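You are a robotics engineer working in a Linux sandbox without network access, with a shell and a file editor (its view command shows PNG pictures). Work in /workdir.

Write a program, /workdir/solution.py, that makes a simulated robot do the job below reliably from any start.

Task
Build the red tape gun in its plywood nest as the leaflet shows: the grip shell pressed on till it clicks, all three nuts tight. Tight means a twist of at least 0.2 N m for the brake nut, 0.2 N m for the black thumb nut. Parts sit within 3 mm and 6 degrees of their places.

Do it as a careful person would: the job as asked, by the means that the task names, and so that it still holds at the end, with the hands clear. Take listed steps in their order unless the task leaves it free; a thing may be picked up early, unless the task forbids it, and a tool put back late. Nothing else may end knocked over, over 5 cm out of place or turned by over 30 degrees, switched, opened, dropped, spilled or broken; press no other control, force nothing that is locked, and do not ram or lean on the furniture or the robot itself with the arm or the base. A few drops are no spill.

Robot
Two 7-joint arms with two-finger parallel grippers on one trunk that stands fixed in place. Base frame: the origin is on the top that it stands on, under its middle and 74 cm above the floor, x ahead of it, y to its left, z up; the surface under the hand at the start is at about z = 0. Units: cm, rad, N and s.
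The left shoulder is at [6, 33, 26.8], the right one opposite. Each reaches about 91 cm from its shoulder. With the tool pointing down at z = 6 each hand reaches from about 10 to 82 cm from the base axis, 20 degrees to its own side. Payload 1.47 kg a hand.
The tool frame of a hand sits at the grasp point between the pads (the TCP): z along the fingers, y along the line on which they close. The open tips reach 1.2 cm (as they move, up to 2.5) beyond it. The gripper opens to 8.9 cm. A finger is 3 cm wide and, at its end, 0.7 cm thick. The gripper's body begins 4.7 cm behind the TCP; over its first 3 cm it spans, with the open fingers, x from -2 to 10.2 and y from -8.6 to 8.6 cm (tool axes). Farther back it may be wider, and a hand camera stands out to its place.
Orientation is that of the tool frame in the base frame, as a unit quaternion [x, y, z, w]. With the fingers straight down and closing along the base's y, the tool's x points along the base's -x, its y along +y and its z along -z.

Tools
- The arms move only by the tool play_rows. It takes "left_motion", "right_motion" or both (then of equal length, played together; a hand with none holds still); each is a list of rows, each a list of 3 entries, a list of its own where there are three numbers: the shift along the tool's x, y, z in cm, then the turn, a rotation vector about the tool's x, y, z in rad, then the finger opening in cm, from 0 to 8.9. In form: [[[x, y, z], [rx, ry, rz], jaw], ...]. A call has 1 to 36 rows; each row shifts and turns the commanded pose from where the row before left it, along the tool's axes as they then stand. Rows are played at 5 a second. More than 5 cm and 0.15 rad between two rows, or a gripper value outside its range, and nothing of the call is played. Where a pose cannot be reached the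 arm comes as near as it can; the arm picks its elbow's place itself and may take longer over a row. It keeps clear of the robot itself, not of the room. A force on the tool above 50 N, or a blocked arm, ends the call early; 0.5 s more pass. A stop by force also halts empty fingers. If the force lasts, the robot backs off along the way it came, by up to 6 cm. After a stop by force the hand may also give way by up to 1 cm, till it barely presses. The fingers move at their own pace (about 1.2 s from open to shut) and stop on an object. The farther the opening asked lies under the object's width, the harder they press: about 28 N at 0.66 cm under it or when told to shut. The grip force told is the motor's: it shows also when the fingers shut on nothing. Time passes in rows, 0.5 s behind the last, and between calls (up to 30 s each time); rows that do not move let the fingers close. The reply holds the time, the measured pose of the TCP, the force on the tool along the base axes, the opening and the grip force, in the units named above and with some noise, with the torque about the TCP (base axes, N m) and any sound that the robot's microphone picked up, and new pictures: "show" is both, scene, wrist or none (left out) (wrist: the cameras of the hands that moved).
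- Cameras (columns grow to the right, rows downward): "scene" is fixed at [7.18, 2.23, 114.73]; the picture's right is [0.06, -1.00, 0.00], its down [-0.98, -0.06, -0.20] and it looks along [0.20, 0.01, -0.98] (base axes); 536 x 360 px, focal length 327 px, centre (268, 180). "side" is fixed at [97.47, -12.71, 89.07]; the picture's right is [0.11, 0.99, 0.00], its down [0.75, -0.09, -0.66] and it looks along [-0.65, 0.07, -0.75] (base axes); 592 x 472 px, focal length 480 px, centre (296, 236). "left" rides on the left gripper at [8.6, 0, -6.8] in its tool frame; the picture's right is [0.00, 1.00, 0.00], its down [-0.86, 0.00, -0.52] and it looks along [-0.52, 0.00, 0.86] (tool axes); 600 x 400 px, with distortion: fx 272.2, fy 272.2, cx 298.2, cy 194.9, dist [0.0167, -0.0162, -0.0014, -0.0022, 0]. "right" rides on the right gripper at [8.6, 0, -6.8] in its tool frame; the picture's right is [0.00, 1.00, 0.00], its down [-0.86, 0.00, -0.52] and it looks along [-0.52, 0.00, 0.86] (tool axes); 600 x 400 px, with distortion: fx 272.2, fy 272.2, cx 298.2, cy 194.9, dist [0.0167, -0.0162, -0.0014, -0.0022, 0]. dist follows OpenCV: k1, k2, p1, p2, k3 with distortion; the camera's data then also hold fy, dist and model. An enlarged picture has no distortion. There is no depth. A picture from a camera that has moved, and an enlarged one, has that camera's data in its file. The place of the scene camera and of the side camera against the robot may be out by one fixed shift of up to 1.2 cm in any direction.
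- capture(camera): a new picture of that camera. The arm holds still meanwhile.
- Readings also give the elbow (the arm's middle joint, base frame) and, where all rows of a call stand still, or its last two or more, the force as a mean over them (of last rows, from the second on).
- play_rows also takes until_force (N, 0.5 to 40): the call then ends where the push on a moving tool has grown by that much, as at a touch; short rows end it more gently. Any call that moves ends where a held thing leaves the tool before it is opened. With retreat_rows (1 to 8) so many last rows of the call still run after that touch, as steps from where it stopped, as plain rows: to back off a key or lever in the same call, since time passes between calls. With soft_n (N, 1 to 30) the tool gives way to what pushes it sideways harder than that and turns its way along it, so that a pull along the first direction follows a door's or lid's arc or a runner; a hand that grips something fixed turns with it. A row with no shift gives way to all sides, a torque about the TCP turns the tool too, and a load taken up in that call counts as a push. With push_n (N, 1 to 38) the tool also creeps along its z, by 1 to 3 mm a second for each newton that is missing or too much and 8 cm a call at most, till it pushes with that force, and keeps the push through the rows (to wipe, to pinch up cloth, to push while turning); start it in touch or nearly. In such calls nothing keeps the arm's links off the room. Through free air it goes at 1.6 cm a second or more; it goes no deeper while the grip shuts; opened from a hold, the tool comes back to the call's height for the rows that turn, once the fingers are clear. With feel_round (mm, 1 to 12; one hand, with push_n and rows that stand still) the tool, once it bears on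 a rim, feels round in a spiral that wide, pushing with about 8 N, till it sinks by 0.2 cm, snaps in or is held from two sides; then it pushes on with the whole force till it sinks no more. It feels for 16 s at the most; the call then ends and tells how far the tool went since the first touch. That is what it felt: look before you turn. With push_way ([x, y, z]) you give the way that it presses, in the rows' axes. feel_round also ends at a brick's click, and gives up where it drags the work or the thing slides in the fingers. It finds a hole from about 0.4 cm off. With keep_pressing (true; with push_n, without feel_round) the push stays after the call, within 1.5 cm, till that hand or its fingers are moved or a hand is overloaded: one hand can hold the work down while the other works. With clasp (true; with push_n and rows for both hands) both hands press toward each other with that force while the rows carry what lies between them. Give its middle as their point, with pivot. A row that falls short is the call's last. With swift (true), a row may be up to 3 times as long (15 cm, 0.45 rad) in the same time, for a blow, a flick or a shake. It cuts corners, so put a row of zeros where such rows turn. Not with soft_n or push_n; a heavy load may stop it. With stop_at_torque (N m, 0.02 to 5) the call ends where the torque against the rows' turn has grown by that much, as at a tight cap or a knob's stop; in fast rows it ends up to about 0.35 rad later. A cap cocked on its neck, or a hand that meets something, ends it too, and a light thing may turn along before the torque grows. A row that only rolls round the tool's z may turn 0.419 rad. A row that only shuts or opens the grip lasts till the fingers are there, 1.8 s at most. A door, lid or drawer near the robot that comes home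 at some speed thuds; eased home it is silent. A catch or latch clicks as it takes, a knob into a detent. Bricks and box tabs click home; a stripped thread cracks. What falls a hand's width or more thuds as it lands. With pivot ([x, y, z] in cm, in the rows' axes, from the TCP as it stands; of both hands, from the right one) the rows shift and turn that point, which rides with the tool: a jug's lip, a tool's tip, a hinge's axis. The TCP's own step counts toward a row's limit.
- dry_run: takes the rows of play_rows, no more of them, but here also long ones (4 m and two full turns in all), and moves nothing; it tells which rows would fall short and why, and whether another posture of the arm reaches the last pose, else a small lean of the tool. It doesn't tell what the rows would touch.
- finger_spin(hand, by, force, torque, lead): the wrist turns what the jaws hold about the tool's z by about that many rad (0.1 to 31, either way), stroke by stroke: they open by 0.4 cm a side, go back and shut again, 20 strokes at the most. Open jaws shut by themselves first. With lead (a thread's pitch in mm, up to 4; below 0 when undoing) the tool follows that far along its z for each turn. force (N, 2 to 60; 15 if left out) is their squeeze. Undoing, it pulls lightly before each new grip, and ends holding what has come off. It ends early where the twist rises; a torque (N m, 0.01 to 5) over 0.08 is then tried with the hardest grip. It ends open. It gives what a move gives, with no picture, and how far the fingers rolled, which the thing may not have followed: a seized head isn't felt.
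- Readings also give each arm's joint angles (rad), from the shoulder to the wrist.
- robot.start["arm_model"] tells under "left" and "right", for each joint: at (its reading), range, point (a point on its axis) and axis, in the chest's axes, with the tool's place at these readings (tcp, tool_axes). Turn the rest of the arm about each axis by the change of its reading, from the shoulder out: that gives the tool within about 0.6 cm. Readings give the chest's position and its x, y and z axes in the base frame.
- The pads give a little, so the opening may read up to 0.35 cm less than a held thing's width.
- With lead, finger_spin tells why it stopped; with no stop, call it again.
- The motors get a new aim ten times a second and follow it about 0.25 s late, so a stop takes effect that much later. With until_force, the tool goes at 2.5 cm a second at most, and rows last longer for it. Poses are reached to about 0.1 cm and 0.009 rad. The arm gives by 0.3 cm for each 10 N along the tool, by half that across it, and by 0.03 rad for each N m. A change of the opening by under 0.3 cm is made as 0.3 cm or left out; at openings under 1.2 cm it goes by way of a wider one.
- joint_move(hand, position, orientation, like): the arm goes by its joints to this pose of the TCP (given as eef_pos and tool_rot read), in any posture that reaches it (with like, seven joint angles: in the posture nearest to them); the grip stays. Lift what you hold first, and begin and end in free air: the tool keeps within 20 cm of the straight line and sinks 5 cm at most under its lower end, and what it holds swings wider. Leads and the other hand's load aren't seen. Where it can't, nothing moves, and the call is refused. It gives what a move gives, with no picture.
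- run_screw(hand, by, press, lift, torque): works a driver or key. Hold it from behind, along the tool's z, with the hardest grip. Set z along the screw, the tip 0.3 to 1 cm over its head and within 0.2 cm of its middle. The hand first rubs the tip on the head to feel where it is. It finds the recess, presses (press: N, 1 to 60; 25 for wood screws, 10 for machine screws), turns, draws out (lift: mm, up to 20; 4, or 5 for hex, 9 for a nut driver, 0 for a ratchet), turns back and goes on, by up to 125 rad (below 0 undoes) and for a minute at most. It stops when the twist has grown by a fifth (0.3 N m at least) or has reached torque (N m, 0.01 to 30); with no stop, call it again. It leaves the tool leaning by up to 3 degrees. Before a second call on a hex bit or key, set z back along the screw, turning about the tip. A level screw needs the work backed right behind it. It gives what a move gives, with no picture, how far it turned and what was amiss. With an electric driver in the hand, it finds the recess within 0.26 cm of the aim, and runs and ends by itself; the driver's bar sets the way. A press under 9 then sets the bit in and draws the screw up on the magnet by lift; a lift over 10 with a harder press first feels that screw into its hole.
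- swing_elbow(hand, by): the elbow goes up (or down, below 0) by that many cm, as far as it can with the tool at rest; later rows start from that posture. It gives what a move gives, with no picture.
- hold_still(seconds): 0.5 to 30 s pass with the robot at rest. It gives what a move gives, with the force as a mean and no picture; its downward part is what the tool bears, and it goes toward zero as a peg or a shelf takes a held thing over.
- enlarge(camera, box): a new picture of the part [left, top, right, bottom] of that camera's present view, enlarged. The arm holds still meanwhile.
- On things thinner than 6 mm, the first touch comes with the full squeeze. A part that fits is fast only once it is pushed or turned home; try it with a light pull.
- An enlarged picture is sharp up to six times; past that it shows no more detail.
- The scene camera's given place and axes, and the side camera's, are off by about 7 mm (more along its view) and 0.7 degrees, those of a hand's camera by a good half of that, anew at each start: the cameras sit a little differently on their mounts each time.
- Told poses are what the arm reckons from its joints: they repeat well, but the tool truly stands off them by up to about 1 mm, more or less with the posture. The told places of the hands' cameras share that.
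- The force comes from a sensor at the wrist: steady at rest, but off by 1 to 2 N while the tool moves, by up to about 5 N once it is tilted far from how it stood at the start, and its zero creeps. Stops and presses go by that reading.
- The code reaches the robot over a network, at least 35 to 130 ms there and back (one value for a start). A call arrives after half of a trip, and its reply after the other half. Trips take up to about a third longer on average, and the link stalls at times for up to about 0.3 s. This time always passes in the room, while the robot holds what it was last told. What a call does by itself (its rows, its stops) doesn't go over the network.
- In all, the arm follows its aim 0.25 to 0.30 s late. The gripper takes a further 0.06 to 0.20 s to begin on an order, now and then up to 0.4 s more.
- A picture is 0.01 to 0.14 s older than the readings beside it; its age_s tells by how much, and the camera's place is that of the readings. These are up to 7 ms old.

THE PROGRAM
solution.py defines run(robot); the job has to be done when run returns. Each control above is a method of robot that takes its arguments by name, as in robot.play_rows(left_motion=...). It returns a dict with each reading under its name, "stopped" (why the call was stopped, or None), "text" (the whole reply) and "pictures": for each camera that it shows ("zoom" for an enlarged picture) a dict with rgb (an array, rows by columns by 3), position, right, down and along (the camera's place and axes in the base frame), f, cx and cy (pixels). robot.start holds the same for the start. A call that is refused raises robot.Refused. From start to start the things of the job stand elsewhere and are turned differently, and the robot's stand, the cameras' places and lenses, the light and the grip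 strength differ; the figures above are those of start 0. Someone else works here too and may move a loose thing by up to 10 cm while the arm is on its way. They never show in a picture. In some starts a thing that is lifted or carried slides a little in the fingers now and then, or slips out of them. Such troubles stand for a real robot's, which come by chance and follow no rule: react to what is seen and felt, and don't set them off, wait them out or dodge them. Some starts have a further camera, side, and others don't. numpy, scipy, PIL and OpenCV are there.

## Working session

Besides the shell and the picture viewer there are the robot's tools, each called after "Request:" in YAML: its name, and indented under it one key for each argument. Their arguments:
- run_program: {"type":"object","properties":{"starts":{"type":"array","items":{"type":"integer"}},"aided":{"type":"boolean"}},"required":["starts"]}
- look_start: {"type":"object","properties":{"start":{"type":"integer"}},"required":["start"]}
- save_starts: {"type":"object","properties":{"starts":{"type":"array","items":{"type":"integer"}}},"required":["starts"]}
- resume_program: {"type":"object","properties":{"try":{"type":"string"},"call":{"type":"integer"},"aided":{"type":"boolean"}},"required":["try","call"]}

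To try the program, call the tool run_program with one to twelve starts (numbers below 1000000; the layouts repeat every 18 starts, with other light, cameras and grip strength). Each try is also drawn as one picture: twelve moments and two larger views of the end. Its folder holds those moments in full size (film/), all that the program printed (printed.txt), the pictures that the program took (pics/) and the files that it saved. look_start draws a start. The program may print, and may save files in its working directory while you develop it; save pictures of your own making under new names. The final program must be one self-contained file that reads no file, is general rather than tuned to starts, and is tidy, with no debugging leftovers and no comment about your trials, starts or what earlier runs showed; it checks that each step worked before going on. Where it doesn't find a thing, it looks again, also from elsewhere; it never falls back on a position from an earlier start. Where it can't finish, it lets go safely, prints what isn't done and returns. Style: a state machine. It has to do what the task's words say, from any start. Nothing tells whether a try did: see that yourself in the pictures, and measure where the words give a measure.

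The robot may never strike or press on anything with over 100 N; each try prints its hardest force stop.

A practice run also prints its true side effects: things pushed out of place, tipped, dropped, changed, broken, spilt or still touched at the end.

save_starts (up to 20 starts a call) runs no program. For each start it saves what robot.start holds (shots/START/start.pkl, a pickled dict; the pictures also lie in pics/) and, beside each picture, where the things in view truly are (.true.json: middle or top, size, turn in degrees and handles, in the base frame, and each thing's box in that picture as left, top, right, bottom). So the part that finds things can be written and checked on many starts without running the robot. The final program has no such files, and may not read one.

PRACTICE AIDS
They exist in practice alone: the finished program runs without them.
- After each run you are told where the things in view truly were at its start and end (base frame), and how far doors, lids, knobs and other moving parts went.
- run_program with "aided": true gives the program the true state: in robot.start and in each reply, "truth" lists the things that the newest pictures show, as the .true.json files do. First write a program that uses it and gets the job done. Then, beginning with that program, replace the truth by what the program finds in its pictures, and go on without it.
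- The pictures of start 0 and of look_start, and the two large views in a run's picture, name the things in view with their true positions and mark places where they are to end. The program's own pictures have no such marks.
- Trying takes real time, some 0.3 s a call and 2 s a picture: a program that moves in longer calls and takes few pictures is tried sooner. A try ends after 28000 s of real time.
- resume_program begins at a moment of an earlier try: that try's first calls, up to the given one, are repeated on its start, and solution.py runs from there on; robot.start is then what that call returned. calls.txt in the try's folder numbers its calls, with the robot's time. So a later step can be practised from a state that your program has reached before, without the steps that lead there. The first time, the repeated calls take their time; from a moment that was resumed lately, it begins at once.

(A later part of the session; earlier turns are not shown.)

```bash
cd /workdir; cat dev/src/70_job.py
```

```text
# ---------------------------------------------------------------- the job, as a state machine

HOVER = 7.0
MOST_TROUBLES, MOST_APPROACHES, MOST_REMEDIES = 8, 14, 3
IN_HAND = (0.12, 0.04, 0.04, 0.008, 0.02, 0.015)
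SLID_IN_HAND = (0.6, 0.06, 0.6, 0.02, 0.25, 0.03)
ON_PIN = (0.08, 0.08, 0.3, 0.02, 0.02, 0.15)
SNAP_FORCE, NUDGE_FORCE, NUT_TORQUE = 46.0, 8.0, 0.32
THREAD_LENGTH = 0.55


@dataclass
class Step:
    """A part's seat in the frame's axes and the height of its underside when it first meets the frame.

    straddle is the opening at which the fingertips can press on the part; a nut has a pitch (mm).
    """
    kind: Kind
    seat: np.ndarray
    entry: float
    straddle: float = 0.0
    pitch: float = 0.0

    @property
    def height(self):
        return self.seat[2, 3]

    @property
    def is_fastened(self):
        return self.kind is SHELL or self.pitch > 0.0


def on_pins(pins, height):
    return shift(*pins[0], height) @ turn(z=math.atan2(*np.subtract(pins[1], pins[0])[::-1]))


STEPS = (
    Step(SHELL, shift(*GRIP_MIDDLE, GRIP_TOP + 0.05) @ turn(z=math.pi / 2), 3.5),
    Step(WIPER, on_pins(WIPER_PINS, NEST_TOP - 0.05), THIN_PIN_TOP),
    Step(GUIDE, on_pins(GUIDE_PINS, FRAME_TOP), THIN_PIN_TOP),
    Step(ROLLER, shift(*ROLLER_PIN, FRAME_TOP), ROLLER_PIN_TOP, 1.2),
    *(Step(sleeve, shift(*post, FRAME_TOP), POST_TOP, 0.9) for sleeve, post in zip(SLEEVES, POSTS)),
    Step(PLATE, shift(*ROLLER_PIN, 6.4), POST_TOP, 1.5),
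    *(Step(nut, shift(*post, 6.7), POST_TOP, pitch=1.0) for nut, post in zip(THUMB_NUTS, POSTS)),
    Step(PAD, shift(*SPINDLE, FRAME_TOP), SPINDLE_TOP, 1.5),
    Step(HUB, shift(*SPINDLE, 1.6), SPINDLE_TOP, 1.3),
    Step(ROLL, shift(*SPINDLE, 1.75), 4.55),
    Step(SPRING, shift(*SPINDLE, 5.6), SPINDLE_TOP, 1.05),
    Step(WASHER, shift(*SPINDLE, 6.8), SPINDLE_TOP, 1.2),
    Step(BRAKE_NUT, shift(*SPINDLE, 7.2), SPINDLE_TOP, pitch=1.25),
)


def around(thing, margin):
    return np.vstack([thing.corners + margin * way for way in (*np.eye(3), *-np.eye(3))])


class Job:
    """Each state is a method that gives the next state.

    Once:      start, find_frame, calibrate, take_stock
    Each part: choose_part, (seek), approach, locate, grasp, (set_down), carry, align, engage, lower, let_go,
               inspect, (snap, tighten, loosen, nudge)
    Otherwise: recover, give_up, finish, report
    """

    def __init__(self, robot):
        self.robot, self.bench = robot, Bench(robot)
        self.finder = Finder(self.bench)
        self.is_stocked, self.done, self.doubts = False, 0, []
        self.arm = self.pick = self.landing = self.after_grasp = None
        self.begin_step(None)

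    def begin_step(self, part):
        self.part, self.failed_picks = part, []
        self.troubles = self.approaches = self.remedies = 0
        self.is_placed = self.is_fast = False

    @property
    def step(self):
        return STEPS[self.done]

    @property
    def frame(self):
        return self.finder.frame

    @property
    def seat(self):
        return self.frame.where @ self.landing.where

    # ---- getting to know the bench

    def start(self):
        for arm in self.bench.arms:
            arm.follow([shift(-3.0, 0.0, HIGH_HEIGHT - arm.tool[2, 3]) @ arm.tool])
        return self.find_frame

    def find_frame(self):
        self.finder.find_frame(self.troubles)
        return self.calibrate

    def calibrate(self):
        for arm in self.bench.by_nearness(self.frame.centre):
            if not arm.calibrated:
                self.finder.calibrate(arm, self.troubles)
        return self.take_stock

    def take_stock(self):
        self.finder.take_stock()
        if self.finder.missing() and self.finder.rounds < 3:
            return self.take_stock
        self.is_stocked = True
        return self.choose_part

    # ---- fetching a part

    def choose_part(self):
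        if self.done == len(STEPS):
            return self.finish
        self.begin_step(next((part for part in self.finder.loose if part.kind is self.step.kind), None))
        return self.approach if self.part else self.seek

    def seek(self):
        """Look for a part that is not where it was, or that has not shown yet."""
        finder, kind = self.finder, self.step.kind
        if not self.part:
            finder.take_stock()
            self.part = next((part for part in finder.loose if part.kind is kind), None)
        elif not finder.find_again(self.part):
            raise Trouble(f"the {kind.name} was not found again")
        if not self.part:
            raise Trouble(f"the {kind.name} was not found")
        self.is_placed = False
        return self.approach

    def fitters(self):
        """The arms that may put the part on: those that are neither folded up nor stretched out there, if any."""
        seat = self.frame.where @ self.step.seat
        arms = self.bench.by_nearness(seat[:, 3])
        return [arm for arm in arms if 24.0 < arm.polar(seat)[0] < 71.0] or arms

    def seatings(self, arm, pick):
        is_fit = pick.grip.exact and arm in self.fitters()
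        rests = turned_alike(self.step.kind, self.frame.where @ self.step.seat) if is_fit else ()
        return landings(self.bench, arm, self.part, pick.grip, pick.hold, rests, MOST_DROP)

    def plans(self):
        """Picks, each with its arm and the state to follow it: straight to the seat, or by way of the table."""
        part = self.part
        arms = self.bench.by_nearness(part.centre, self.frame.centre)
        options = functools.lru_cache(maxsize=None)(functools.partial(picks, self.bench, part=part))

        def leaves_it(grade):
            return lambda _, pick: table_rest(part.kind, pick.grip, pick.hold)[0] == grade

        stages = [(self.carry, self.seatings, SLOPES[:1]), (self.set_down, leaves_it(STANDS), SLOPES),
                  (self.carry, self.seatings, SLOPES[1:])]
        stages += [(self.set_down, leaves_it(grade), SLOPES) for grade in (RIGHTS_ITSELF, LIES_ON_SIDE, LIES_ANYHOW)]
        for state, suits, choices in stages:
            for slopes, arm in itertools.product(choices, arms):
                untried = (pick for pick in options(arm, slopes=slopes) if not self.has_failed(arm, pick))
                for pick in itertools.islice((pick for pick in untried if suits(arm, pick)), 4):
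                    yield arm, pick, state

    def has_failed(self, arm, pick):
        return any(taker is arm and distance(pick.tool, tool) < 0.4 and angle_between(pick.tool, tool) < 0.2
                   for taker, tool in self.failed_picks)

    def approach(self):
        self.approaches += 1
        if self.approaches > MOST_APPROACHES:
            return self.give_up
        for arm, pick, state in self.plans():
            self.bench.call_on(arm)
            arm.jaw = pick.opening
            self.failed_picks.append((arm, pick.tool))
            has_arrived = self.bench.travel(arm, backed_off(pick.tool, HOVER), [pick.tool])
            self.failed_picks.pop()
            if has_arrived:
                self.arm, self.pick, self.after_grasp, self.is_placed = arm, pick, state, False
                self.part.where = pick.tool @ pick.hold
                return self.locate
        self.failed_picks.clear()
        raise Trouble(f"no hand can take the {self.part.kind.name}")

    def clear_height(self):
        """How far above its grasp the hand's tips are clear of the part."""
        tips = Thing(gripper(round(self.pick.opening, 1)), self.pick.tool).corners[:, 2].min()
        return self.part.corners[:, 2].max() + 1.0 - tips

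    def locate(self):
        """Look at the part from the hover and again from just above it: it may have been moved."""
        arm, part = self.arm, self.part
        for is_near in (False, True):
            if is_near:
                arm.move([backed_off(self.pick.tool, self.clear_height())])
            view = self.bench.view(arm, around(part, 1.2))
            where, score = fit(part.kind, part.where, [view], STANDING, (0.3, 0.2, 0.1, 0.05, 0.03))
            if score < 0.5 * part.kind.clarity:
                return self.seek
            part.where, old = where, self.pick
            self.pick = plan_pick(self.bench, arm, part, where, old.grip, old.tilt, old.aside, caution=0.75)
            if not self.pick:
                self.pick = old
                self.failed_picks.append((arm, old.tool))
                return self.approach
        return self.grasp

    def check_grip(self):
        if not self.is_gripping():
            raise Trouble(f"the {self.part.kind.name} is not between the fingers")

    def is_gripping(self):
        return -0.45 < self.arm.width - self.pick.grip.width < 0.25

    def grasp(self):
        arm, part, pick = self.arm, self.part, self.pick
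        self.failed_picks.append((arm, pick.tool))
        arm.move([backed_off(pick.tool, self.clear_height() - 0.5)])
        arm.follow([pick.tool], step=0.4, until_force=5.0)
        missed = place(inverse(arm.tool), pick.tool[:3, 3])
        if np.linalg.norm(missed) > 0.3:
            raise Trouble(f"the fingers met something on their way to the {part.kind.name}")
        pick.hold = shift(missed[0], 0.0, missed[2]) @ pick.hold
        arm.set_jaw(0.0)
        self.check_grip()
        self.failed_picks.pop()
        arm.load, arm.hold, arm.heard = part, pick.hold, ""
        arm.rise(HOVER)
        return self.after_grasp

    def sight_load(self):
        """See how the part lies in the hand, where it may have slid; gives the view and whether it was seen."""
        self.check_grip()
        arm, part = self.arm, self.part
        view = self.bench.view(arm, np.vstack([around(part, 0.8), part.corners - 2.0 * UP]))
        expected = arm.tool @ self.pick.hold
        where, score = fit(part.kind, expected, [view], IN_HAND, (0.12, 0.07, 0.04, 0.025), arm.tool)
        slid, better = fit(part.kind, expected, [view], SLID_IN_HAND, (0.4, 0.25, 0.12, 0.07, 0.04, 0.025), arm.tool)
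        is_seen = max(score, better) > 0.4 * part.kind.clarity
        if is_seen and better > score + 0.08:
            where, self.pick.hold = slid, inverse(arm.tool) @ slid
        if is_seen:
            arm.hold, part.where = inverse(arm.tool) @ where, where
        return view, is_seen

    def release(self):
        self.arm.load = None
        self.arm.set_jaw(self.pick.grip.width + RELEASE_PLAY)
        self.arm.rise(HOVER)

    def landings_aside(self):
        """Where to leave the part: upright if the hold allows it, or else so that the next pick can stand it up."""
        bench, finder, arm, part, grip = self.bench, self.finder, self.arm, self.part, self.pick.grip
        handy = functools.partial(landings, bench, arm, part, grip, arm.hold, most_drop=MOST_DROP_ON_TABLE + 0.1)
        grade, rest = table_rest(part.kind, grip, arm.hold)
        (_, right), (_, left) = finder.area
        area = ((14.0, right + 6.0), (58.0, left - 6.0))
        radius = part.kind.radius * (1.0 if grade == STANDS else 1.4)
        takers = [arm] if arm in self.fitters() else [arm, self.fitters()[0]]
        on_table = [[shift(*spot) @ turn(z=yaw) @ rest for yaw in np.arange(16) * FULL_TURN / 16]
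                    for spot in bench.free_spots(takers, area, radius, self.frame.centre)[:12]]
        if grade == LIES_ON_SIDE:
            choices = on_table[:6:2]
            if part.kind in (WIPER, GUIDE):
                choices += [ledge_rests(bench, part, rest, finder.board, BOARD_OUTLINE, BOARD_TOP),
                            ledge_rests(bench, part, rest, finder.nest, NEST_OUTLINE, NEST_TOP)]
            for rests in choices:
                useful = (landing for landing in handy(rests) if can_be_stood_up(bench, part.kind, landing.where))
                yield from itertools.islice(useful, 3)
        for rests in on_table:
            yield from handy(rests)[:3]

    def put_aside(self):
        """Leave the part on a free spot; false if there is no way."""
        arm = self.arm
        self.sight_load()
        for landing in self.landings_aside():
            tool = backed_off(landing.where @ inverse(arm.hold), landing.drop)
            if self.bench.travel(arm, shift(z=1.5) @ tool, [tool]):
                arm.follow([shift(z=-0.1) @ tool], step=0.2, until_force=3.0)
                self.release()
                self.part.where = landing.where
                return True
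        return False

    def set_down(self):
        """Put the part down, to take it anew."""
        if not self.put_aside():
            raise Trouble(f"there is no free spot for the {self.part.kind.name}")
        return self.approach if lean(self.part.where) < 0.01 and not self.troubles else self.seek

    # ---- putting a part on

    def carry(self):
        arm = self.arm
        for landing in self.seatings(arm, self.pick)[:6]:
            tool = landing.where @ inverse(arm.hold)
            hover = shift(z=self.step.entry + 2.0 - self.step.height) @ tool
            if self.bench.travel(arm, hover, [shift(z=landing.drop) @ tool]):
                self.landing = Landing(inverse(self.frame.where) @ landing.where, landing.drop)
                return self.align
        return self.set_down

    def align(self):
        """Bring the part just above its pin, by pictures of both: the frame has play in its pocket."""
        arm, entry = self.arm, self.step.entry
        for gaps in ((1.2, 0.7), (0.3,)):
            close, is_seen = self.sight_load()
            if not is_seen:
                raise Trouble(f"the {self.part.kind.name} does not show as it should in the hand")
            self.finder.follow_frame([close, self.bench.view(arm, self.frame.corners)])
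            for gap in gaps:
                arm.move([shift(z=entry + gap - self.seat[2, 3]) @ self.seat @ inverse(arm.hold)])
        return self.engage

    def sink(self, underside, step, force):
        """Move the part straight toward this height till it meets something; gives the height reached."""
        arm = self.arm
        arm.follow([shift(z=underside - (arm.aim @ arm.hold)[2, 3]) @ arm.aim], step=step, until_force=force)
        self.check_grip()
        return self.part.where[2, 3]

    def engage(self):
        step = self.step
        if self.sink(max(step.height, step.entry - 0.7), 0.15, 3.5) > step.entry - 0.3:
            self.arm.feel_for_hole(3.0)
        self.sight_load()
        if self.part.where[2, 3] > step.entry - 0.3 or lean(self.part.where) > 0.15:
            raise Trouble(f"the {step.kind.name} did not go on")
        return self.lower

    def lower(self):
        """Take the part down as far as the fingers can go; it may catch where a thread ends."""
        step = self.step
        goal = step.height + (THREAD_LENGTH if step.pitch else self.landing.drop)
        for attempt in range(4):
            reached = self.sink(goal, 0.3, 5.0)
            if reached < goal + (0.6 if step.is_fastened else 0.3) or attempt == 3:
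                break
            if attempt == 2:
                self.arm.feel_for_hole(1.5)
            else:
                self.sink(min(step.entry - 0.3, reached + 0.3), 0.3, 5.0)
        return self.let_go

    def let_go(self):
        self.is_placed = True
        self.release()
        return self.inspect

    # ---- checking a part, and making it fast

    def sight_placed(self):
        """Find the part at any height on its pin, from two sides or more; false if it is not there."""
        part, step, seat = self.part, self.step, self.seat
        part.where, toward = seat, heading(self.arm.tool)
        points = np.vstack([around(part, 1.2), part.corners + (step.entry - step.height) * UP])
        views = []
        for sides in ((0.0, 1.6), (-1.6, 0.8)):
            looks = (self.bench.look(self.arm, points, 8.0 + np.ptp(points[:, 2]) / 2, toward + side, 0.66)
                     for side in sides)
            views += filter(None, looks)
            trials = [(0.0, None)]
            for above in np.arange(0.0, step.entry - step.height + 0.1, 0.45):
                where, score = fit(part.kind, shift(z=above) @ seat, views, ON_PIN, (0.2, 0.1, 0.05, 0.03))
                if np.linalg.norm((where - seat)[:2, 3]) < 0.4 and where[2, 3] > seat[2, 3] - 0.3:
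                    trials.append((score * (0.9 if above else 1.0), where))
            score, where = max(trials, key=lambda trial: trial[0])
            if score > 0.45 * part.kind.clarity:
                part.where = where
                return True
        return False

    def inspect(self):
        step = self.step
        if not self.sight_placed() and not self.is_fast:
            return self.seek
        is_home = self.part.where[2, 3] < self.seat[2, 3] + 0.25 and lean(self.part.where) < 0.08
        if is_home and self.is_fast == step.is_fastened:
            return self.next_part
        self.remedies += 1
        if self.remedies > MOST_REMEDIES and self.is_fast:
            self.doubts.append(f"the {step.kind.name} is fast, but seems to sit too high")
            return self.next_part
        if step.pitch:
            return self.give_up if self.remedies > MOST_REMEDIES else self.loosen if self.is_fast else self.tighten
        if self.remedies > MOST_REMEDIES:
            self.remedies = 0
            return self.approach
        return self.snap if step.kind is SHELL else self.nudge

    def go_above(self, tools, opening):
        """Take the hand above the handiest of these poses; gives that pose."""
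        bench, arm = self.bench, self.arm
        arm.jaw = opening
        tools = [tool for tool in tools if is_likely_in_reach(arm, tool)]
        for tool in sorted(tools, key=lambda tool: strain(bench, arm, tool, opening, (self.part,)))[:4]:
            above = self.step.entry + 1.5 + fingertip(opening) - tool[2, 3]
            if bench.travel(arm, shift(z=max(2.5, above)) @ tool, [tool]):
                return tool
        raise Trouble(f"the hand found no way to the {self.part.kind.name}")

    def touch_top(self, along, force):
        """Bring the fingertips down on the part, along from its grip, till they push with this force."""
        part, step = self.part, self.step
        spot = part.kind.grips[0].axes[:2, 3] + (along, 0.0)
        top = place(part.where, (*spot, 2 * part.kind.middle[2])) + fingertip(step.straddle) * UP
        ways = [heading(self.seat @ grip.axes) for grip in part.kind.grips if grip.exact]
        tool = self.go_above([pointing_down(top, way) for way in ways], step.straddle)
        self.arm.follow([shift(z=self.seat[2, 3] - part.where[2, 3] - 0.2) @ tool], step=0.25, until_force=force)

    def nudge(self):
        self.touch_top(0.0, NUDGE_FORCE)
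        self.arm.rise(HOVER)
        return self.inspect

    def snap(self):
        """Press on the shell ever harder till it clicks: in its middle, or else over one of its studs."""
        arm = self.arm
        self.touch_top((0.0, STUD_SPAN, -STUD_SPAN)[self.remedies - 1], 5.0)
        arm.heard = "" if self.is_fast else arm.heard
        for _ in range(14):
            if "snap" in arm.heard or arm.force[2] > SNAP_FORCE:
                break
            deeper = min(0.3, 0.035 * (SNAP_FORCE + 1.5 - arm.force[2]))
            arm.play([shift(*(0.01 * arm.force[:2]), -deeper) @ arm.aim] * 3)
        self.is_fast = self.is_fast or "snap" in arm.heard
        arm.rise(HOVER)
        return self.inspect

    def straddle_nut(self):
        """Set the open fingers round the nut on its thread; gives the tool's pose."""
        grip = self.part.kind.grips[0]
        tcp = place(self.part.where, grasp_of(grip)[:3, 3]) + 0.15 * UP
        tool = self.go_above([pointing_down(tcp, way) for way in np.arange(12) * FULL_TURN / 12], grip.width + 1.2)
        self.arm.follow([tool], step=0.4, until_force=5.0)
        if distance(self.arm.tool, tool) > 0.4:
            raise Trouble(f"the fingers met something on their way to the {self.part.kind.name}")
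        return tool

    def tighten(self):
        arm, step = self.arm, self.step
        tool = self.straddle_nut()
        lowest = tool[2, 3] + self.seat[2, 3] - self.part.where[2, 3] + 0.2
        for _ in range(5):
            reply = arm.read(self.robot.finger_spin(hand=arm.hand, by=20.0, force=20.0, torque=NUT_TORQUE,
                                                    lead=step.pitch))
            self.is_fast = "rose to the torque" in (reply["stopped"] or "")
            if self.is_fast:
                break
            arm.move([pointing_down((*tool[:2, 3], max(lowest, arm.tool[2, 3])), heading(arm.tool))])
        arm.rise(HOVER)
        return self.inspect

    def loosen(self):
        """Back off a nut that got tight before it was home, so that it can start afresh."""
        self.straddle_nut()
        self.is_fast = False
        self.arm.read(self.robot.finger_spin(hand=self.arm.hand, by=-12.0, force=40.0, lead=-self.step.pitch))
        self.arm.set_jaw(self.arm.jaw)
        self.arm.rise(HOVER)
        return self.inspect

    def next_part(self):
        self.finder.loose.remove(self.part)
        self.part.where = self.seat
        self.done += 1
        return self.choose_part

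    # ---- troubles, and the end

    def after_trouble(self, state, trouble):
        print(f"Trouble in {state.__name__}: {trouble}")
        self.troubles += 1
        if state in (self.give_up, self.finish):
            return self.finish if state == self.give_up else self.report
        if self.troubles > MOST_TROUBLES:
            return self.give_up
        return self.recover if self.is_stocked else state

    def recover(self):
        """Lift the hand clear, and go on from what it holds."""
        arm = self.bench.working
        if arm.load and not self.is_gripping():
            arm.load.where, arm.load = shift(z=-arm.load.corners[:, 2].min()) @ arm.load.where, None
        if not arm.load:
            arm.set_jaw(max(arm.jaw, self.pick.opening if self.pick else 0.0))
        arm.follow([backed_off(arm.tool, np.clip(CRUISE_HEIGHT - arm.tool[2, 3], 0.0, HOVER))], step=1.5)
        self.bench.step_out(arm)
        if arm.load:
            return self.carry if self.troubles % 2 else self.set_down
        return self.inspect if self.is_placed else self.seek

    def give_up(self):
        """Put down what is held, where it does no harm."""
        arm = self.bench.working
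        if arm and arm.load:
            arm.follow([shift(z=HOVER) @ arm.tool], step=1.0)
            if not (self.is_gripping() and self.put_aside()):
                arm.follow([shift(z=-arm.load.corners[:, 2].min()) @ arm.tool], step=0.5, until_force=4.0)
                self.release()
        return self.finish

    def finish(self):
        for arm in self.bench.arms:
            self.bench.park(arm)
        return self.report

    def report(self):
        missing = [step.kind.name for step in STEPS[self.done:]]
        print(f"Not done, still to fit: {', '.join(missing)}." if missing else "The tape gun is built.")
        for doubt in self.doubts:
            print(f"In doubt: {doubt}.")


def run(robot):
    job = Job(robot)
    state = job.start
    while state:
        try:
            state = state()
        except (Trouble, robot.Refused) as trouble:
            state = job.after_trouble(state, trouble)
```

```bash
cd /workdir; cat dev/src/10_geom.py dev/src/20_frame.py dev/src/25_parts.py
```

```text
import contextlib
import functools
import itertools
import math
from dataclasses import dataclass

import cv2
import numpy as np
from scipy.optimize import least_squares
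from scipy.spatial.transform import Rotation

UP = np.array([0.0, 0.0, 1.0])
FULL_TURN = 2 * math.pi


# ---------------------------------------------------------------- poses (4 x 4 matrices, cm)

def pose(rotation=None, position=(0.0, 0.0, 0.0)):
    result = np.eye(4)
    if rotation is not None:
        result[:3, :3] = rotation
    result[:3, 3] = position
    return result


def shift(x=0.0, y=0.0, z=0.0):
    return pose(None, (x, y, z))


def turn(x=0.0, y=0.0, z=0.0):
    return pose(cv2.Rodrigues(np.array([x, y, z], float))[0])


def twist(values):
    """The pose of three shifts and a rotation vector."""
    return shift(*values[:3]) @ turn(*values[3:6])


def inverse(a):
    return pose(a[:3, :3].T, -a[:3, :3].T @ a[:3, 3])


def place(a, points):
    return np.asarray(points, float) @ a[:3, :3].T + a[:3, 3]


def rotation_between(a, b):
    """The rotation vector from pose a to pose b, in a's axes."""
    return Rotation.from_matrix(a[:3, :3].T @ b[:3, :3]).as_rotvec()


def angle_between(a, b):
    return float(np.linalg.norm(rotation_between(a, b)))


def distance(a, b):
    return float(np.linalg.norm(a[:3, 3] - b[:3, 3]))


def blend(a, b, share):
    turned = a @ turn(*(share * rotation_between(a, b)))
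    return pose(turned[:3, :3], (1 - share) * a[:3, 3] + share * b[:3, 3])


def in_steps(waypoints, step, swing):
    """The poses after the first waypoint, at most step and swing apart."""
    poses = []
    for a, b in zip(waypoints, waypoints[1:]):
        count = math.ceil(max(distance(a, b) / step, angle_between(a, b) / swing) - 1e-6)
        poses += [blend(a, b, (index + 1) / count) for index in range(count)]
    return poses or waypoints[-1:]


def heading(a):
    return math.atan2(a[1, 0], a[0, 0])


def wrap(angle):
    return (angle + math.pi) % FULL_TURN - math.pi


def lean(a):
    """How far a pose's z is off the vertical."""
    return math.acos(min(1.0, max(-1.0, a[2, 2])))


def unit(vectors):
    vectors = np.asarray(vectors, float)
    return vectors / np.maximum(np.linalg.norm(vectors, axis=-1, keepdims=True), 1e-9)


def ring(centre, radius, count=16):
    angles = np.arange(count) * FULL_TURN / count
    return np.asarray(centre, float) + radius * np.c_[np.cos(angles), np.sin(angles)]


def rectangle(x0, x1, y0, y1):
    return np.array([[x0, y0], [x1, y0], [x1, y1], [x0, y1]], float)


def stadium(half_span, radius, count=7):
    """The outline round two circles at y = +-half_span."""
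    angles = np.linspace(0, math.pi, count)
    end = np.c_[radius * np.cos(angles), half_span + radius * np.sin(angles)]
    return np.vstack([end, -end])


def strip(a, b, width):
    """The outline of a wall from a to b."""
    a, b = np.asarray(a, float), np.asarray(b, float)
    side = unit([a[1] - b[1], b[0] - a[0]]) * width / 2
    return np.array([a - side, b - side, b + side, a + side])


def at_height(outline, z):
    return np.c_[outline, np.full(len(outline), z)]


# ---------------------------------------------------------------- shapes

class Shape:
    """A rigid thing: edges that a camera can see, and convex blocks that hide and collide."""

    def __init__(self, spacing=0.25):
        self.spacing = spacing
        self.points = np.zeros((0, 3))
        self.tangents = np.zeros((0, 3))
        self.red = np.zeros(0, bool)
        self.rod_points = np.zeros((0, 4))
        self.planes = np.zeros((0, 1, 4))
        self.hulls = []
        self.corners = np.zeros((0, 3))
        self.skin = np.zeros((0, 3))

    def _add_edge(self, points, tangents):
        self.points = np.vstack([self.points, points])
        self.tangents = np.vstack([self.tangents, unit(tangents)])
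        self.red = np.r_[self.red, np.zeros(len(points), bool)]
        return self

    def mark_red(self):
        """The edges so far run anticlockwise round a red face."""
        self.red[:] = True
        return self

    def _steps(self, length, least=1):
        count = max(least, round(length / self.spacing))
        return (np.arange(count) + 0.5) / count

    def line(self, a, b):
        a, b = np.asarray(a, float), np.asarray(b, float)
        steps = self._steps(np.linalg.norm(b - a))[:, None]
        return self._add_edge(a + steps * (b - a), np.tile(b - a, (len(steps), 1)))

    def path(self, outline, z, closed=True):
        corners = at_height(outline, z)
        for a, b in list(zip(corners, np.roll(corners, -1, 0)))[:None if closed else -1]:
            self.line(a, b)
        return self

    def circle(self, centre, radius, z, start=0.0, sweep=FULL_TURN):
        angles = start + sweep * self._steps(radius * sweep, round(2 * sweep))
        outward = np.c_[np.cos(angles), np.sin(angles)]
        return self._add_edge(at_height(np.asarray(centre) + radius * outward, z),
                              at_height(outward[:, ::-1] * [-1, 1], 0.0))

    def rod(self, centre, radius, z0, z1):
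        """The two sides of an upright cylinder, whose places depend on the viewer."""
        heights = z0 + (z1 - z0) * self._steps((z1 - z0) / 1.5)
        rows = [[*centre, z, side * radius] for z in heights for side in (-1, 1)]
        self.rod_points = np.vstack([self.rod_points, rows])
        return self

    def block(self, outline, z0, z1):
        """An upright convex prism; the outline runs anticlockwise."""
        outline = np.asarray(outline, float)
        normals = unit((np.roll(outline, -1, 0) - outline)[:, ::-1] * [1, -1])
        sides = np.c_[normals, np.zeros(len(outline)), -(normals * outline).sum(1)]
        planes = np.vstack([sides, [0, 0, 1, -z1], [0, 0, -1, z0]])
        faces = max(len(planes), self.planes.shape[1])
        self.planes = np.array([np.resize(block, (faces, 4)) for block in (*self.planes, planes)])
        bottom, top = at_height(outline, z0), at_height(outline, z1)
        self.hulls.append(np.vstack([bottom, top]))
        self.corners = np.vstack(self.hulls)
        for a, b in (*zip(top, bottom), *zip(top, np.roll(top, 1, 0))):
            count = math.ceil(np.linalg.norm(b - a) / max(0.8, 2 * self.spacing))
            self.skin = np.vstack([self.skin, np.linspace(a, b, count, endpoint=False)])
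        return self

    def cylinder(self, centre, radius, z0, z1):
        self.circle(centre, radius, z0).circle(centre, radius, z1).rod(centre, radius, z0, z1)
        return self.block(ring(centre, radius), z0, z1)

    def inside(self):
        """Some points spread through the blocks."""
        points = np.random.default_rng(0).uniform(self.corners.min(0), self.corners.max(0), (3000, 3))
        return points[self.gap(points) < -0.02][:80]

    def edges(self, eye):
        """Edge points, tangents and red marks for a viewer at eye, hidden ones included."""
        axis, radius = self.rod_points[:, :3], self.rod_points[:, 3:]
        toward = (eye - axis) * [1, 1, 0]
        sine = np.clip(radius / np.maximum(np.linalg.norm(toward, axis=1, keepdims=True), 1e-6), -1, 1)
        toward = unit(toward)
        sides = axis + radius * (sine * toward + np.sqrt(1 - sine ** 2) * np.cross(UP, toward))
        return (np.vstack([self.points, sides]), np.vstack([self.tangents, np.tile(UP, (len(sides), 1))]),
                np.r_[self.red, np.zeros(len(sides), bool)])

    def hides(self, points, eye, margin=-0.015):
        """Which points lie behind one of the blocks, grown by margin, as seen from eye."""
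        normals, offsets = self.planes[..., :3], self.planes[..., 3:] - margin
        near = normals @ points.T + offsets
        change = near - (normals @ eye)[..., None] - offsets
        share = near / np.where(np.abs(change) < 1e-9, 1e-9, change)
        enter = np.where(change > -1e-9, share, 0.0).max(1)
        leave = np.where(change > -1e-9, 1.0, share).min(1)
        return (np.maximum(enter, 0.0) < np.minimum(leave, 1.0)).any(0)

    def gap(self, points):
        """For each point, no more than its distance from the blocks; negative inside."""
        return (self.planes[..., :3] @ points.T + self.planes[..., 3:]).max(1).min(0)


# ---------------------------------------------------------------- the frame and its nest
# The frame's axes: the origin is on the table under the spindle, y runs along the grip, z is up.

FRAME_TOP = 1.2
NEST_TOP = 1.4
NEST_OUTLINE = rectangle(-4.97, 14.78, -8.88, 20.25)
GRIP_MIDDLE, GRIP_TOP, STUD_SPAN = (1.2, 12.5), 2.6, 3.3
SPINDLE, SPINDLE_TOP = (0.0, 0.0), 9.0
POSTS, POST_TOP = ((6.4, 6.2), (8.2, -3.6)), 7.9
ROLLER_PIN, ROLLER_PIN_TOP = (9.2, 1.2), 7.0
GUIDE_PINS, WIPER_PINS, THIN_PIN_TOP = ((8.4, 4.6), (10.6, 3.8)), ((10.8, -1.4), (11.4, -3.0)), 5.2
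FRAME_OUTLINE = np.array([
    [2.09, -1.62], [6.33, -2.4], [6.86, -2.72], [7.22, -4.11], [7.64, -4.55], [8.26, -4.7], [11.69, -4.06],
    [12.26, -3.68], [12.51, -3.08], [11.7, 3.85], [11.52, 4.35], [11.01, 4.82], [7.46, 6.85], [6.81, 7.31],
    [3.02, 8.26]])


def frame_shape():
    shape = Shape(0.2)
    shape.path(FRAME_OUTLINE, FRAME_TOP, closed=False).line((-0.07, 7.09, FRAME_TOP), (-0.8, 2.53, FRAME_TOP))
    shape.circle(SPINDLE, 2.57, FRAME_TOP, 1.95, 3.55).mark_red()
    for a, b in zip(FRAME_OUTLINE[:-1], FRAME_OUTLINE[1:]):
        beside = 0.3 * unit([b[1] - a[1], a[0] - b[0]])
        shape.block(strip(a + beside, b + beside, 0.36), 1.0, NEST_TOP)
    shape.path(stadium(4.13, 1.57, 13) + GRIP_MIDDLE, GRIP_TOP)
    shape.block(stadium(4.1, 1.6) + GRIP_MIDDLE, FRAME_TOP, GRIP_TOP)
    for along in (-STUD_SPAN, STUD_SPAN):
        stud = np.add(GRIP_MIDDLE, (0, along))
        shape.circle(stud, 0.29, 3.48).block(ring(stud, 0.35, 8), GRIP_TOP, 3.4)
    pins = [(SPINDLE, 0.4, SPINDLE_TOP), (ROLLER_PIN, 0.3, ROLLER_PIN_TOP)]
    pins += [(post, 0.3, POST_TOP) for post in POSTS]
    pins += [(pin, 0.2, THIN_PIN_TOP) for pin in GUIDE_PINS + WIPER_PINS]
    for centre, radius, top in pins:
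        shape.circle(centre, radius - 0.1, top).rod(centre, radius, FRAME_TOP + 0.2, top - 0.3)
        shape.block(ring(centre, radius, 8), FRAME_TOP, top - 0.1)
    return shape


def nest_shape():
    shape = Shape(0.5).path(NEST_OUTLINE, NEST_TOP - 0.02)
    for screw in ((9.0, -7.59), (-3.68, -7.59), (-3.68, 18.94)):
        shape.circle(screw, 0.39, NEST_TOP + 0.07)
    for x0, x1, y0, y1 in ((4.0, 14.78, 9.0, 20.25), (-4.97, -3.4, -8.88, 20.25), (-4.97, 14.78, -8.88, -5.4)):
        shape.block(rectangle(x0, x1, y0, y1), 0.0, NEST_TOP - 0.04)
    return shape.block(NEST_OUTLINE, 0.0, FRAME_TOP - 0.1)


# ---------------------------------------------------------------- the parts
# A part's origin is the middle of its (first) hole on its underside; z is up when it is fitted.

UPRIGHT, ON_SIDE, UPSIDE_DOWN = pose(), turn(x=math.pi / 2), turn(x=math.pi)
THIN = 0.5


@dataclass(eq=False)
class Grip:
    """A way to pinch a part: the tool's axes at the point between the pads, and how far the tips go past it.

    The pads bear on the stretch bearing of the z of these axes, at places stagger apart along x, and may sit
    up to slack off. play is how much wider the fingers come. A grip that is not exact only serves to move the part.
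    It is of no use while its z points more steeply up than the sine most_upward.
    """
    axes: np.ndarray
    width: float
    depth: float
    bearing: tuple
    stagger: float = 0.0
    slack: float = 1.0
    play: float = 1.2
    exact: bool = True
    most_upward: float = 2.0


@dataclass
class Colour:
    """Bounds of the hue, the saturation, the brightness, and the share of a thing that has this colour.

    A faint colour is hard to judge in a view with little of the grey table in it.
    """
    hue: tuple = (-9.0, 9.0)
    saturation: tuple = (-1.0, 9.0)
    brightness: tuple = (-9.0, 9.0)
    share: tuple = (0.4, 1.0)
    is_faint: bool = False

    def likeness(self, view):
        result = 1.0
        for tint, (low, high) in zip(view.tints, (self.hue, self.saturation, self.brightness)):
            result = result * np.clip(0.5 + np.minimum(tint - low, high - tint) / 0.15, 0.0, 1.0)
        return result


RED = Colour((-0.8, -0.25), (0.3, 9.0))
GREEN = Colour((0.8, 2.4), (0.18, 9.0))
BLUE = Colour((2.8, 3.9), (0.15, 9.0), share=(0.1, 1.0))
YELLOW = Colour((0.2, 0.55), (0.75, 9.0), share=(0.62, 1.0))
BRASS_CORE = Colour((0.2, 0.55), (0.7, 9.0), share=(0.04, 0.6))
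WOOD = Colour((-0.05, 0.3), (0.33, 0.75))
CREAM = Colour((-0.15, 0.45), (0.05, 0.33), share=(0.3, 1.0), is_faint=True)
ANY_COLOUR = Colour()
BLACK = Colour(saturation=(-1.0, 0.3), brightness=(-9.0, -0.2))


@dataclass(eq=False)
class Kind:
    """A kind of thing.

    It looks the same after a turn by period about its z (0: after any turn), and upside down if two_way.
    perch is the height of the rest it is supplied on.
    clarity is the score that a right fit in a close view usually gets.
    """
    name: str
    shape: Shape
    colour: Colour = None
    period: float = FULL_TURN
    grips: tuple = ()
    two_way: bool = False
    perch: float = 0.0
    clarity: float = 0.6

    def __post_init__(self):
        low, high = self.shape.corners.min(0), self.shape.corners.max(0)
        self.middle = (low + high) / 2
        self.radius = float(np.linalg.norm(self.shape.corners - self.middle, axis=1).max())

    def turned_over(self, where, axis=(1.0, 0.0, 0.0)):
        """The pose after half a turn about one of its axes through its middle."""
        return where @ shift(*self.middle) @ turn(*(math.pi * np.array(axis))) @ shift(*-self.middle)

    def resting(self, attitude=UPRIGHT, floor=0.0):
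        """The pose in this attitude with the middle over the origin and the foot on the floor."""
        where = pose(attitude[:3, :3]) @ shift(*-self.middle)
        return shift(z=floor - place(where, self.shape.corners)[:, 2].min()) @ where


@dataclass(eq=False)
class Thing:
    kind: Kind
    where: np.ndarray

    @property
    def centre(self):
        return place(self.where, self.kind.middle)

    @property
    def corners(self):
        return place(self.where, self.kind.shape.corners)


def grip_on(spot, across, width, heights, **more):
    """A grip from above; heights are the two ends of the side that it bears on, and where the tips go."""
    low, high, tips = heights
    across, middle = unit([*across, 0.0]), (max(low, tips) + high) / 2
    axes = pose(np.c_[np.cross(UP, across), across, -UP], (*spot, middle))
    return Grip(axes, width, middle - tips, (middle - high, middle - low), **more)


def grips_round(width, heights, offset=0.0, **more):
    """Grips from every side of a round part, offset from its axis where they take its wall."""
    return tuple(grip_on(offset * way, way, width, heights, **more) for way in ring((0, 0), 1.0, 24))


def grips_across(spot, way, width, heights, **more):
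    return tuple(grip_on(spot, side * np.array(way), width, heights, **more) for side in (1, -1))


def grips_by_ends(radius, height, spot=(0.0, 0.0)):
    """Grips on the top and the underside of a part that lies on its side."""
    return tuple(Grip(shift(*spot, height / 2) @ side, height, radius, (-radius, radius), exact=False)
                 for side in (ON_SIDE, inverse(ON_SIDE)))


def tube_kind(name, colour, radius, hole, height, grips, **more):
    shape = Shape(min(0.2, radius / 4)).cylinder((0, 0), radius, 0.0, height)
    shape.circle((0, 0), hole, height).circle((0, 0), hole, 0.0)
    if height > THIN:
        grips += grips_by_ends(radius, height)
    return Kind(name, shape, colour, 0.0, grips, two_way=True, **more)


def nut_kind(name, colour, hole):
    outward = ring((0, 0), 1.0, 72)
    lobes = 0.07 * np.cos(np.arange(72) * FULL_TURN / 6)[:, None] * outward
    shape = Shape(0.12).path(1.19 * outward + lobes, 1.5).path(1.25 * outward + lobes, 0.34)
    shape.block(ring((0, 0), 1.17), 0.34, 1.48).block(ring((0, 0), 0.75, 8), 0.0, 0.34)
    shape.circle((0, 0), 0.75, 1.5).circle((0, 0), hole, 1.5)
    shape.circle((0, 0), 0.75, 0.0).circle((0, 0), hole, 0.0)
    grips = grips_round(2.58, (0.34, 1.5, 0.25)) + grips_by_ends(0.75, 1.5)
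    return Kind(name, shape, colour, FULL_TURN / 12, grips)


def blade_kind(name, colour, span, bend, tip):
    """Two tubes, span apart and joined by a web, with a bent tail on the second."""
    height, shape = 5.0, Shape(0.15)
    for centre in ((0, 0), (span, 0)):
        shape.cylinder(centre, 0.55, 0.0, height).circle(centre, 0.25, height).circle(centre, 0.25, 0.0)
    root = np.array([span, 0]) + 0.53 * unit(np.subtract(bend, (span, 0)))
    for wall in (strip((0.53, 0), (span - 0.53, 0), 0.25), strip(root, bend, 0.17), strip(bend, tip, 0.17)):
        shape.block(wall, 0.0, height)
        for z in (0.0, height):
            shape.path(wall[:2], z, closed=False).path(wall[2:], z, closed=False)
    shape.rod(tip, 0.085, 0.0, height)
    grips = grips_across((span / 2, 0), (0, 1), 1.1, (0.0, height, 3.0), slack=1.35 - span / 2)
    for angle in np.arange(-3, 4) * 0.2:
        ways = turn(z=angle)[:2, :2]
        along, aside = tip @ ways
        if abs(aside) < 1.8:
            grips += grips_across(ways @ ((along - 0.47) / 2, aside / 2), ways[:, 0], along + 0.63, (0.0, height, 2.2),
                                  stagger=aside, exact=False)
    grips += grips_by_ends(0.55, height, (span / 2, 0))
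    return Kind(name, shape, colour, FULL_TURN, grips)


def shell_kind():
    top, foot, body = (stadium(4.1, *more)[::-1, ::-1] for more in ((1.56, 13), (1.7, 13), (1.66,)))
    shape = Shape(0.25).path(top, 1.75).path(foot, 0.05).block(body, 0.05, 1.7)
    shape.circle((STUD_SPAN, 0), 0.4, 0.0).circle((-STUD_SPAN, 0), 0.4, 0.0)
    grips = ()
    for spot in ((0.0, 0.0), (2.0, 0.0), (-2.0, 0.0), (3.7, 0.0), (-3.7, 0.0)):
        grips += grips_across(spot, (0, 1), 3.4, (0.0, 1.6, 0.4), exact=abs(spot[0]) < 3.0)
        grips += grips_by_ends(1.5, 1.75, spot)
    return Kind("grip shell", shape, BLACK, math.pi, grips, clarity=0.42)


def plate_kind():
    outline = np.array([
        [-3.01, 6.06], [-3.37, 5.92], [-3.68, 5.64], [-3.85, 5.28], [-3.87, 4.76], [-3.45, 2.45], [-2.92, 1.43],
        [-2.52, 0.12], [-2.4, -1.31], [-2.52, -2.5], [-2.11, -4.8], [-1.95, -5.34], [-1.55, -5.74], [-1.2, -5.87],
        [-0.79, -5.88], [2.39, -5.28], [2.69, -5.17], [3.01, -4.94], [3.26, -4.59], [3.32, -3.97], [2.56, 2.55],
        [2.38, 3.12], [1.91, 3.59], [-2.47, 6.04], [-2.68, 6.08]])
    shape = Shape(0.2).path(outline, 0.3)
    for hole, radius in ((POSTS[0], 0.36), (POSTS[1], 0.36), (ROLLER_PIN, 0.39)):
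        shape.circle(np.subtract(hole, ROLLER_PIN), radius, 0.3)
    shape.block(outline[[0, 3, 5, 6, 20, 22]], 0.0, 0.28).block(outline[[6, 8, 11, 14, 17, 19, 20]], 0.0, 0.28)
    grips = grips_across((0.2, -0.3), (0.993, 0.116), 5.4, (0.0, 0.3, -0.35), slack=0.0)
    grips += grips_across((0.275, -2.17), (0.993, 0.116), 5.6, (0.0, 0.3, -0.35), exact=False)
    return Kind("side plate", shape, RED, FULL_TURN, grips, perch=1.2)


def hub_kind():
    shape = Shape(0.25).circle((0, 0), 4.3, 0.15).block(ring((0, 0), 4.3), 0.0, 0.13)
    shape.cylinder((0, 0), 3.66, 0.15, 2.95).circle((0, 0), 3.52, 2.95)
    shape.circle((0, 0), 1.1, 4.0).circle((0, 0), 0.45, 4.0).rod((0, 0), 1.1, 3.0, 4.0)
    shape.block(ring((0, 0), 1.1), 2.95, 4.0)
    shape.circle((0, 0), 0.45, 0.0)
    grips = grips_round(2.2, (3.0, 4.0, 3.15), slack=0.0) + grips_round(7.32, (0.15, 2.95, 1.6), slack=0.0)
    grips += tuple(Grip(turn(z=spin), 8.6, 1.5, (0.0, 0.15), exact=False, most_upward=0.5)
                   for spin in np.arange(24) * FULL_TURN / 24)
    return Kind("tape hub", shape, BLACK, 0.0, grips, clarity=0.42)


def roll_kind():
    height, outer, inner = 4.8, ring((0, 0), 4.6), ring((0, 0), 3.87)
    shape = Shape(0.3).rod((0, 0), 4.6, 0.0, height)
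    for radius in (4.6, 4.01, 3.8):
        shape.circle((0, 0), radius, height).circle((0, 0), radius, 0.0)
    for index in range(len(outer)):
        shape.block([inner[index - 1], outer[index - 1], outer[index], inner[index]], 0.0, height)
    grips = grips_round(1.11, (0.0, height, 3.3), offset=4.05, slack=0.0) + grips_by_ends(4.6, height)
    return Kind("tape roll", shape, BLUE, 0.0, grips, two_way=True)


def board_kind():
    shape = Shape(0.4).path(BOARD_OUTLINE, BOARD_TOP).block(BOARD_OUTLINE, 0.0, BOARD_TOP - 0.02)
    for peg in ((8.7, 6.5), (8.7, 0.5), (8.7, -5.95), (-0.3, 6.0), (1.2, -1.45), (-8.3, 0.1)):
        shape.block(ring(peg, 0.22, 6), BOARD_TOP, 2.4)
    for pedestal, radius, rim in (((-8.3, 6.0), 1.2, 1.8), ((-8.3, -5.75), 0.8, 1.1)):
        shape.block(ring(pedestal, radius, 8), BOARD_TOP, 1.75).circle(pedestal, rim, 2.2)
    return Kind("peg board", shape, WOOD, math.pi)


def plate_rest_kind():
    shape = Shape(0.4).block(rectangle(-0.4, 0.4, -2.55, 2.55), 0.0, 1.15)
    for bar in (rectangle(-3.9, 3.9, 2.55, 3.3), rectangle(-3.9, 3.9, -3.3, -2.55)):
        shape.block(bar, 0.0, 1.15)
    return Kind("plate rest", shape)


def leaflet_kind():
    """The leaflet on its stand; its own y is up and its z runs along its foot."""
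    foot, top, half = (0.0, 0.1), (13.9, 26.3), 21.0
    corners = [(*foot, -half), (*foot, half), (*top, half), (*top, -half)]
    shape = Shape(0.8).block([(0.05, 0.0), (19.3, 0.0), (14.0, 26.3)], -half, half)
    for a, b in zip(corners, corners[1:] + corners[:1]):
        shape.line(a, b)
    return Kind("leaflet", shape)


def next_bench_kind():
    """The space to keep out of on the right of this job's area, from the frame's middle: the next job stands there."""
    shape = Shape(1.0).block(rectangle(-14.0, 6.0, -100.0, -SIDEWAYS - 1.0), 0.0, 8.5)
    return Kind("next bench", shape.block(rectangle(12.0, 34.0, -100.0, -SIDEWAYS - 9.0), 0.0, 27.0))


SIDEWAYS = 49.0
BOARD_OUTLINE, BOARD_TOP = rectangle(-11.75, 11.75, -9.5, 9.5), 1.0
SHELL = shell_kind()
WIPER = blade_kind("tape wiper", GREEN, 1.709, (3.73, -0.24), (6.17, 0.04))
GUIDE = blade_kind("tape guide", ANY_COLOUR, 2.341, (3.39, -0.76), (3.91, -1.73))
ROLLER = tube_kind("rubber roller", ANY_COLOUR, 1.4, 0.35, 5.0, grips_round(2.8, (0.0, 5.0, 3.0), play=1.0))
SLEEVES = [tube_kind("spacer sleeve", CREAM, 0.65, 0.35, 5.2, grips_round(1.3, (0.0, 5.2, 3.2))) for _ in POSTS]
PLATE = plate_kind()
THUMB_NUTS = [nut_kind("black thumb nut", BRASS_CORE, 0.33) for _ in POSTS]
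PAD = tube_kind("brake pad", CREAM, 1.8, 0.45, 0.4, grips_round(3.6, (0.0, 0.4, -0.2)), perch=1.8)
HUB = hub_kind()
ROLL = roll_kind()
SPRING = tube_kind("brake spring", ANY_COLOUR, 0.68, 0.52, 1.2, grips_round(1.36, (0.0, 1.2, 0.2)), clarity=0.55)
WASHER = tube_kind("brass washer", YELLOW, 1.1, 0.45, 0.4, grips_round(2.2, (0.0, 0.4, -0.2)), perch=1.8)
BRAKE_NUT = nut_kind("brake nut", YELLOW, 0.43)
FRAME = Kind("frame", frame_shape(), RED)
NEST = Kind("nest", nest_shape())
BOARD = board_kind()
PLATE_REST = plate_rest_kind()
LEAFLET = leaflet_kind()
NEXT_BENCH = next_bench_kind()
```

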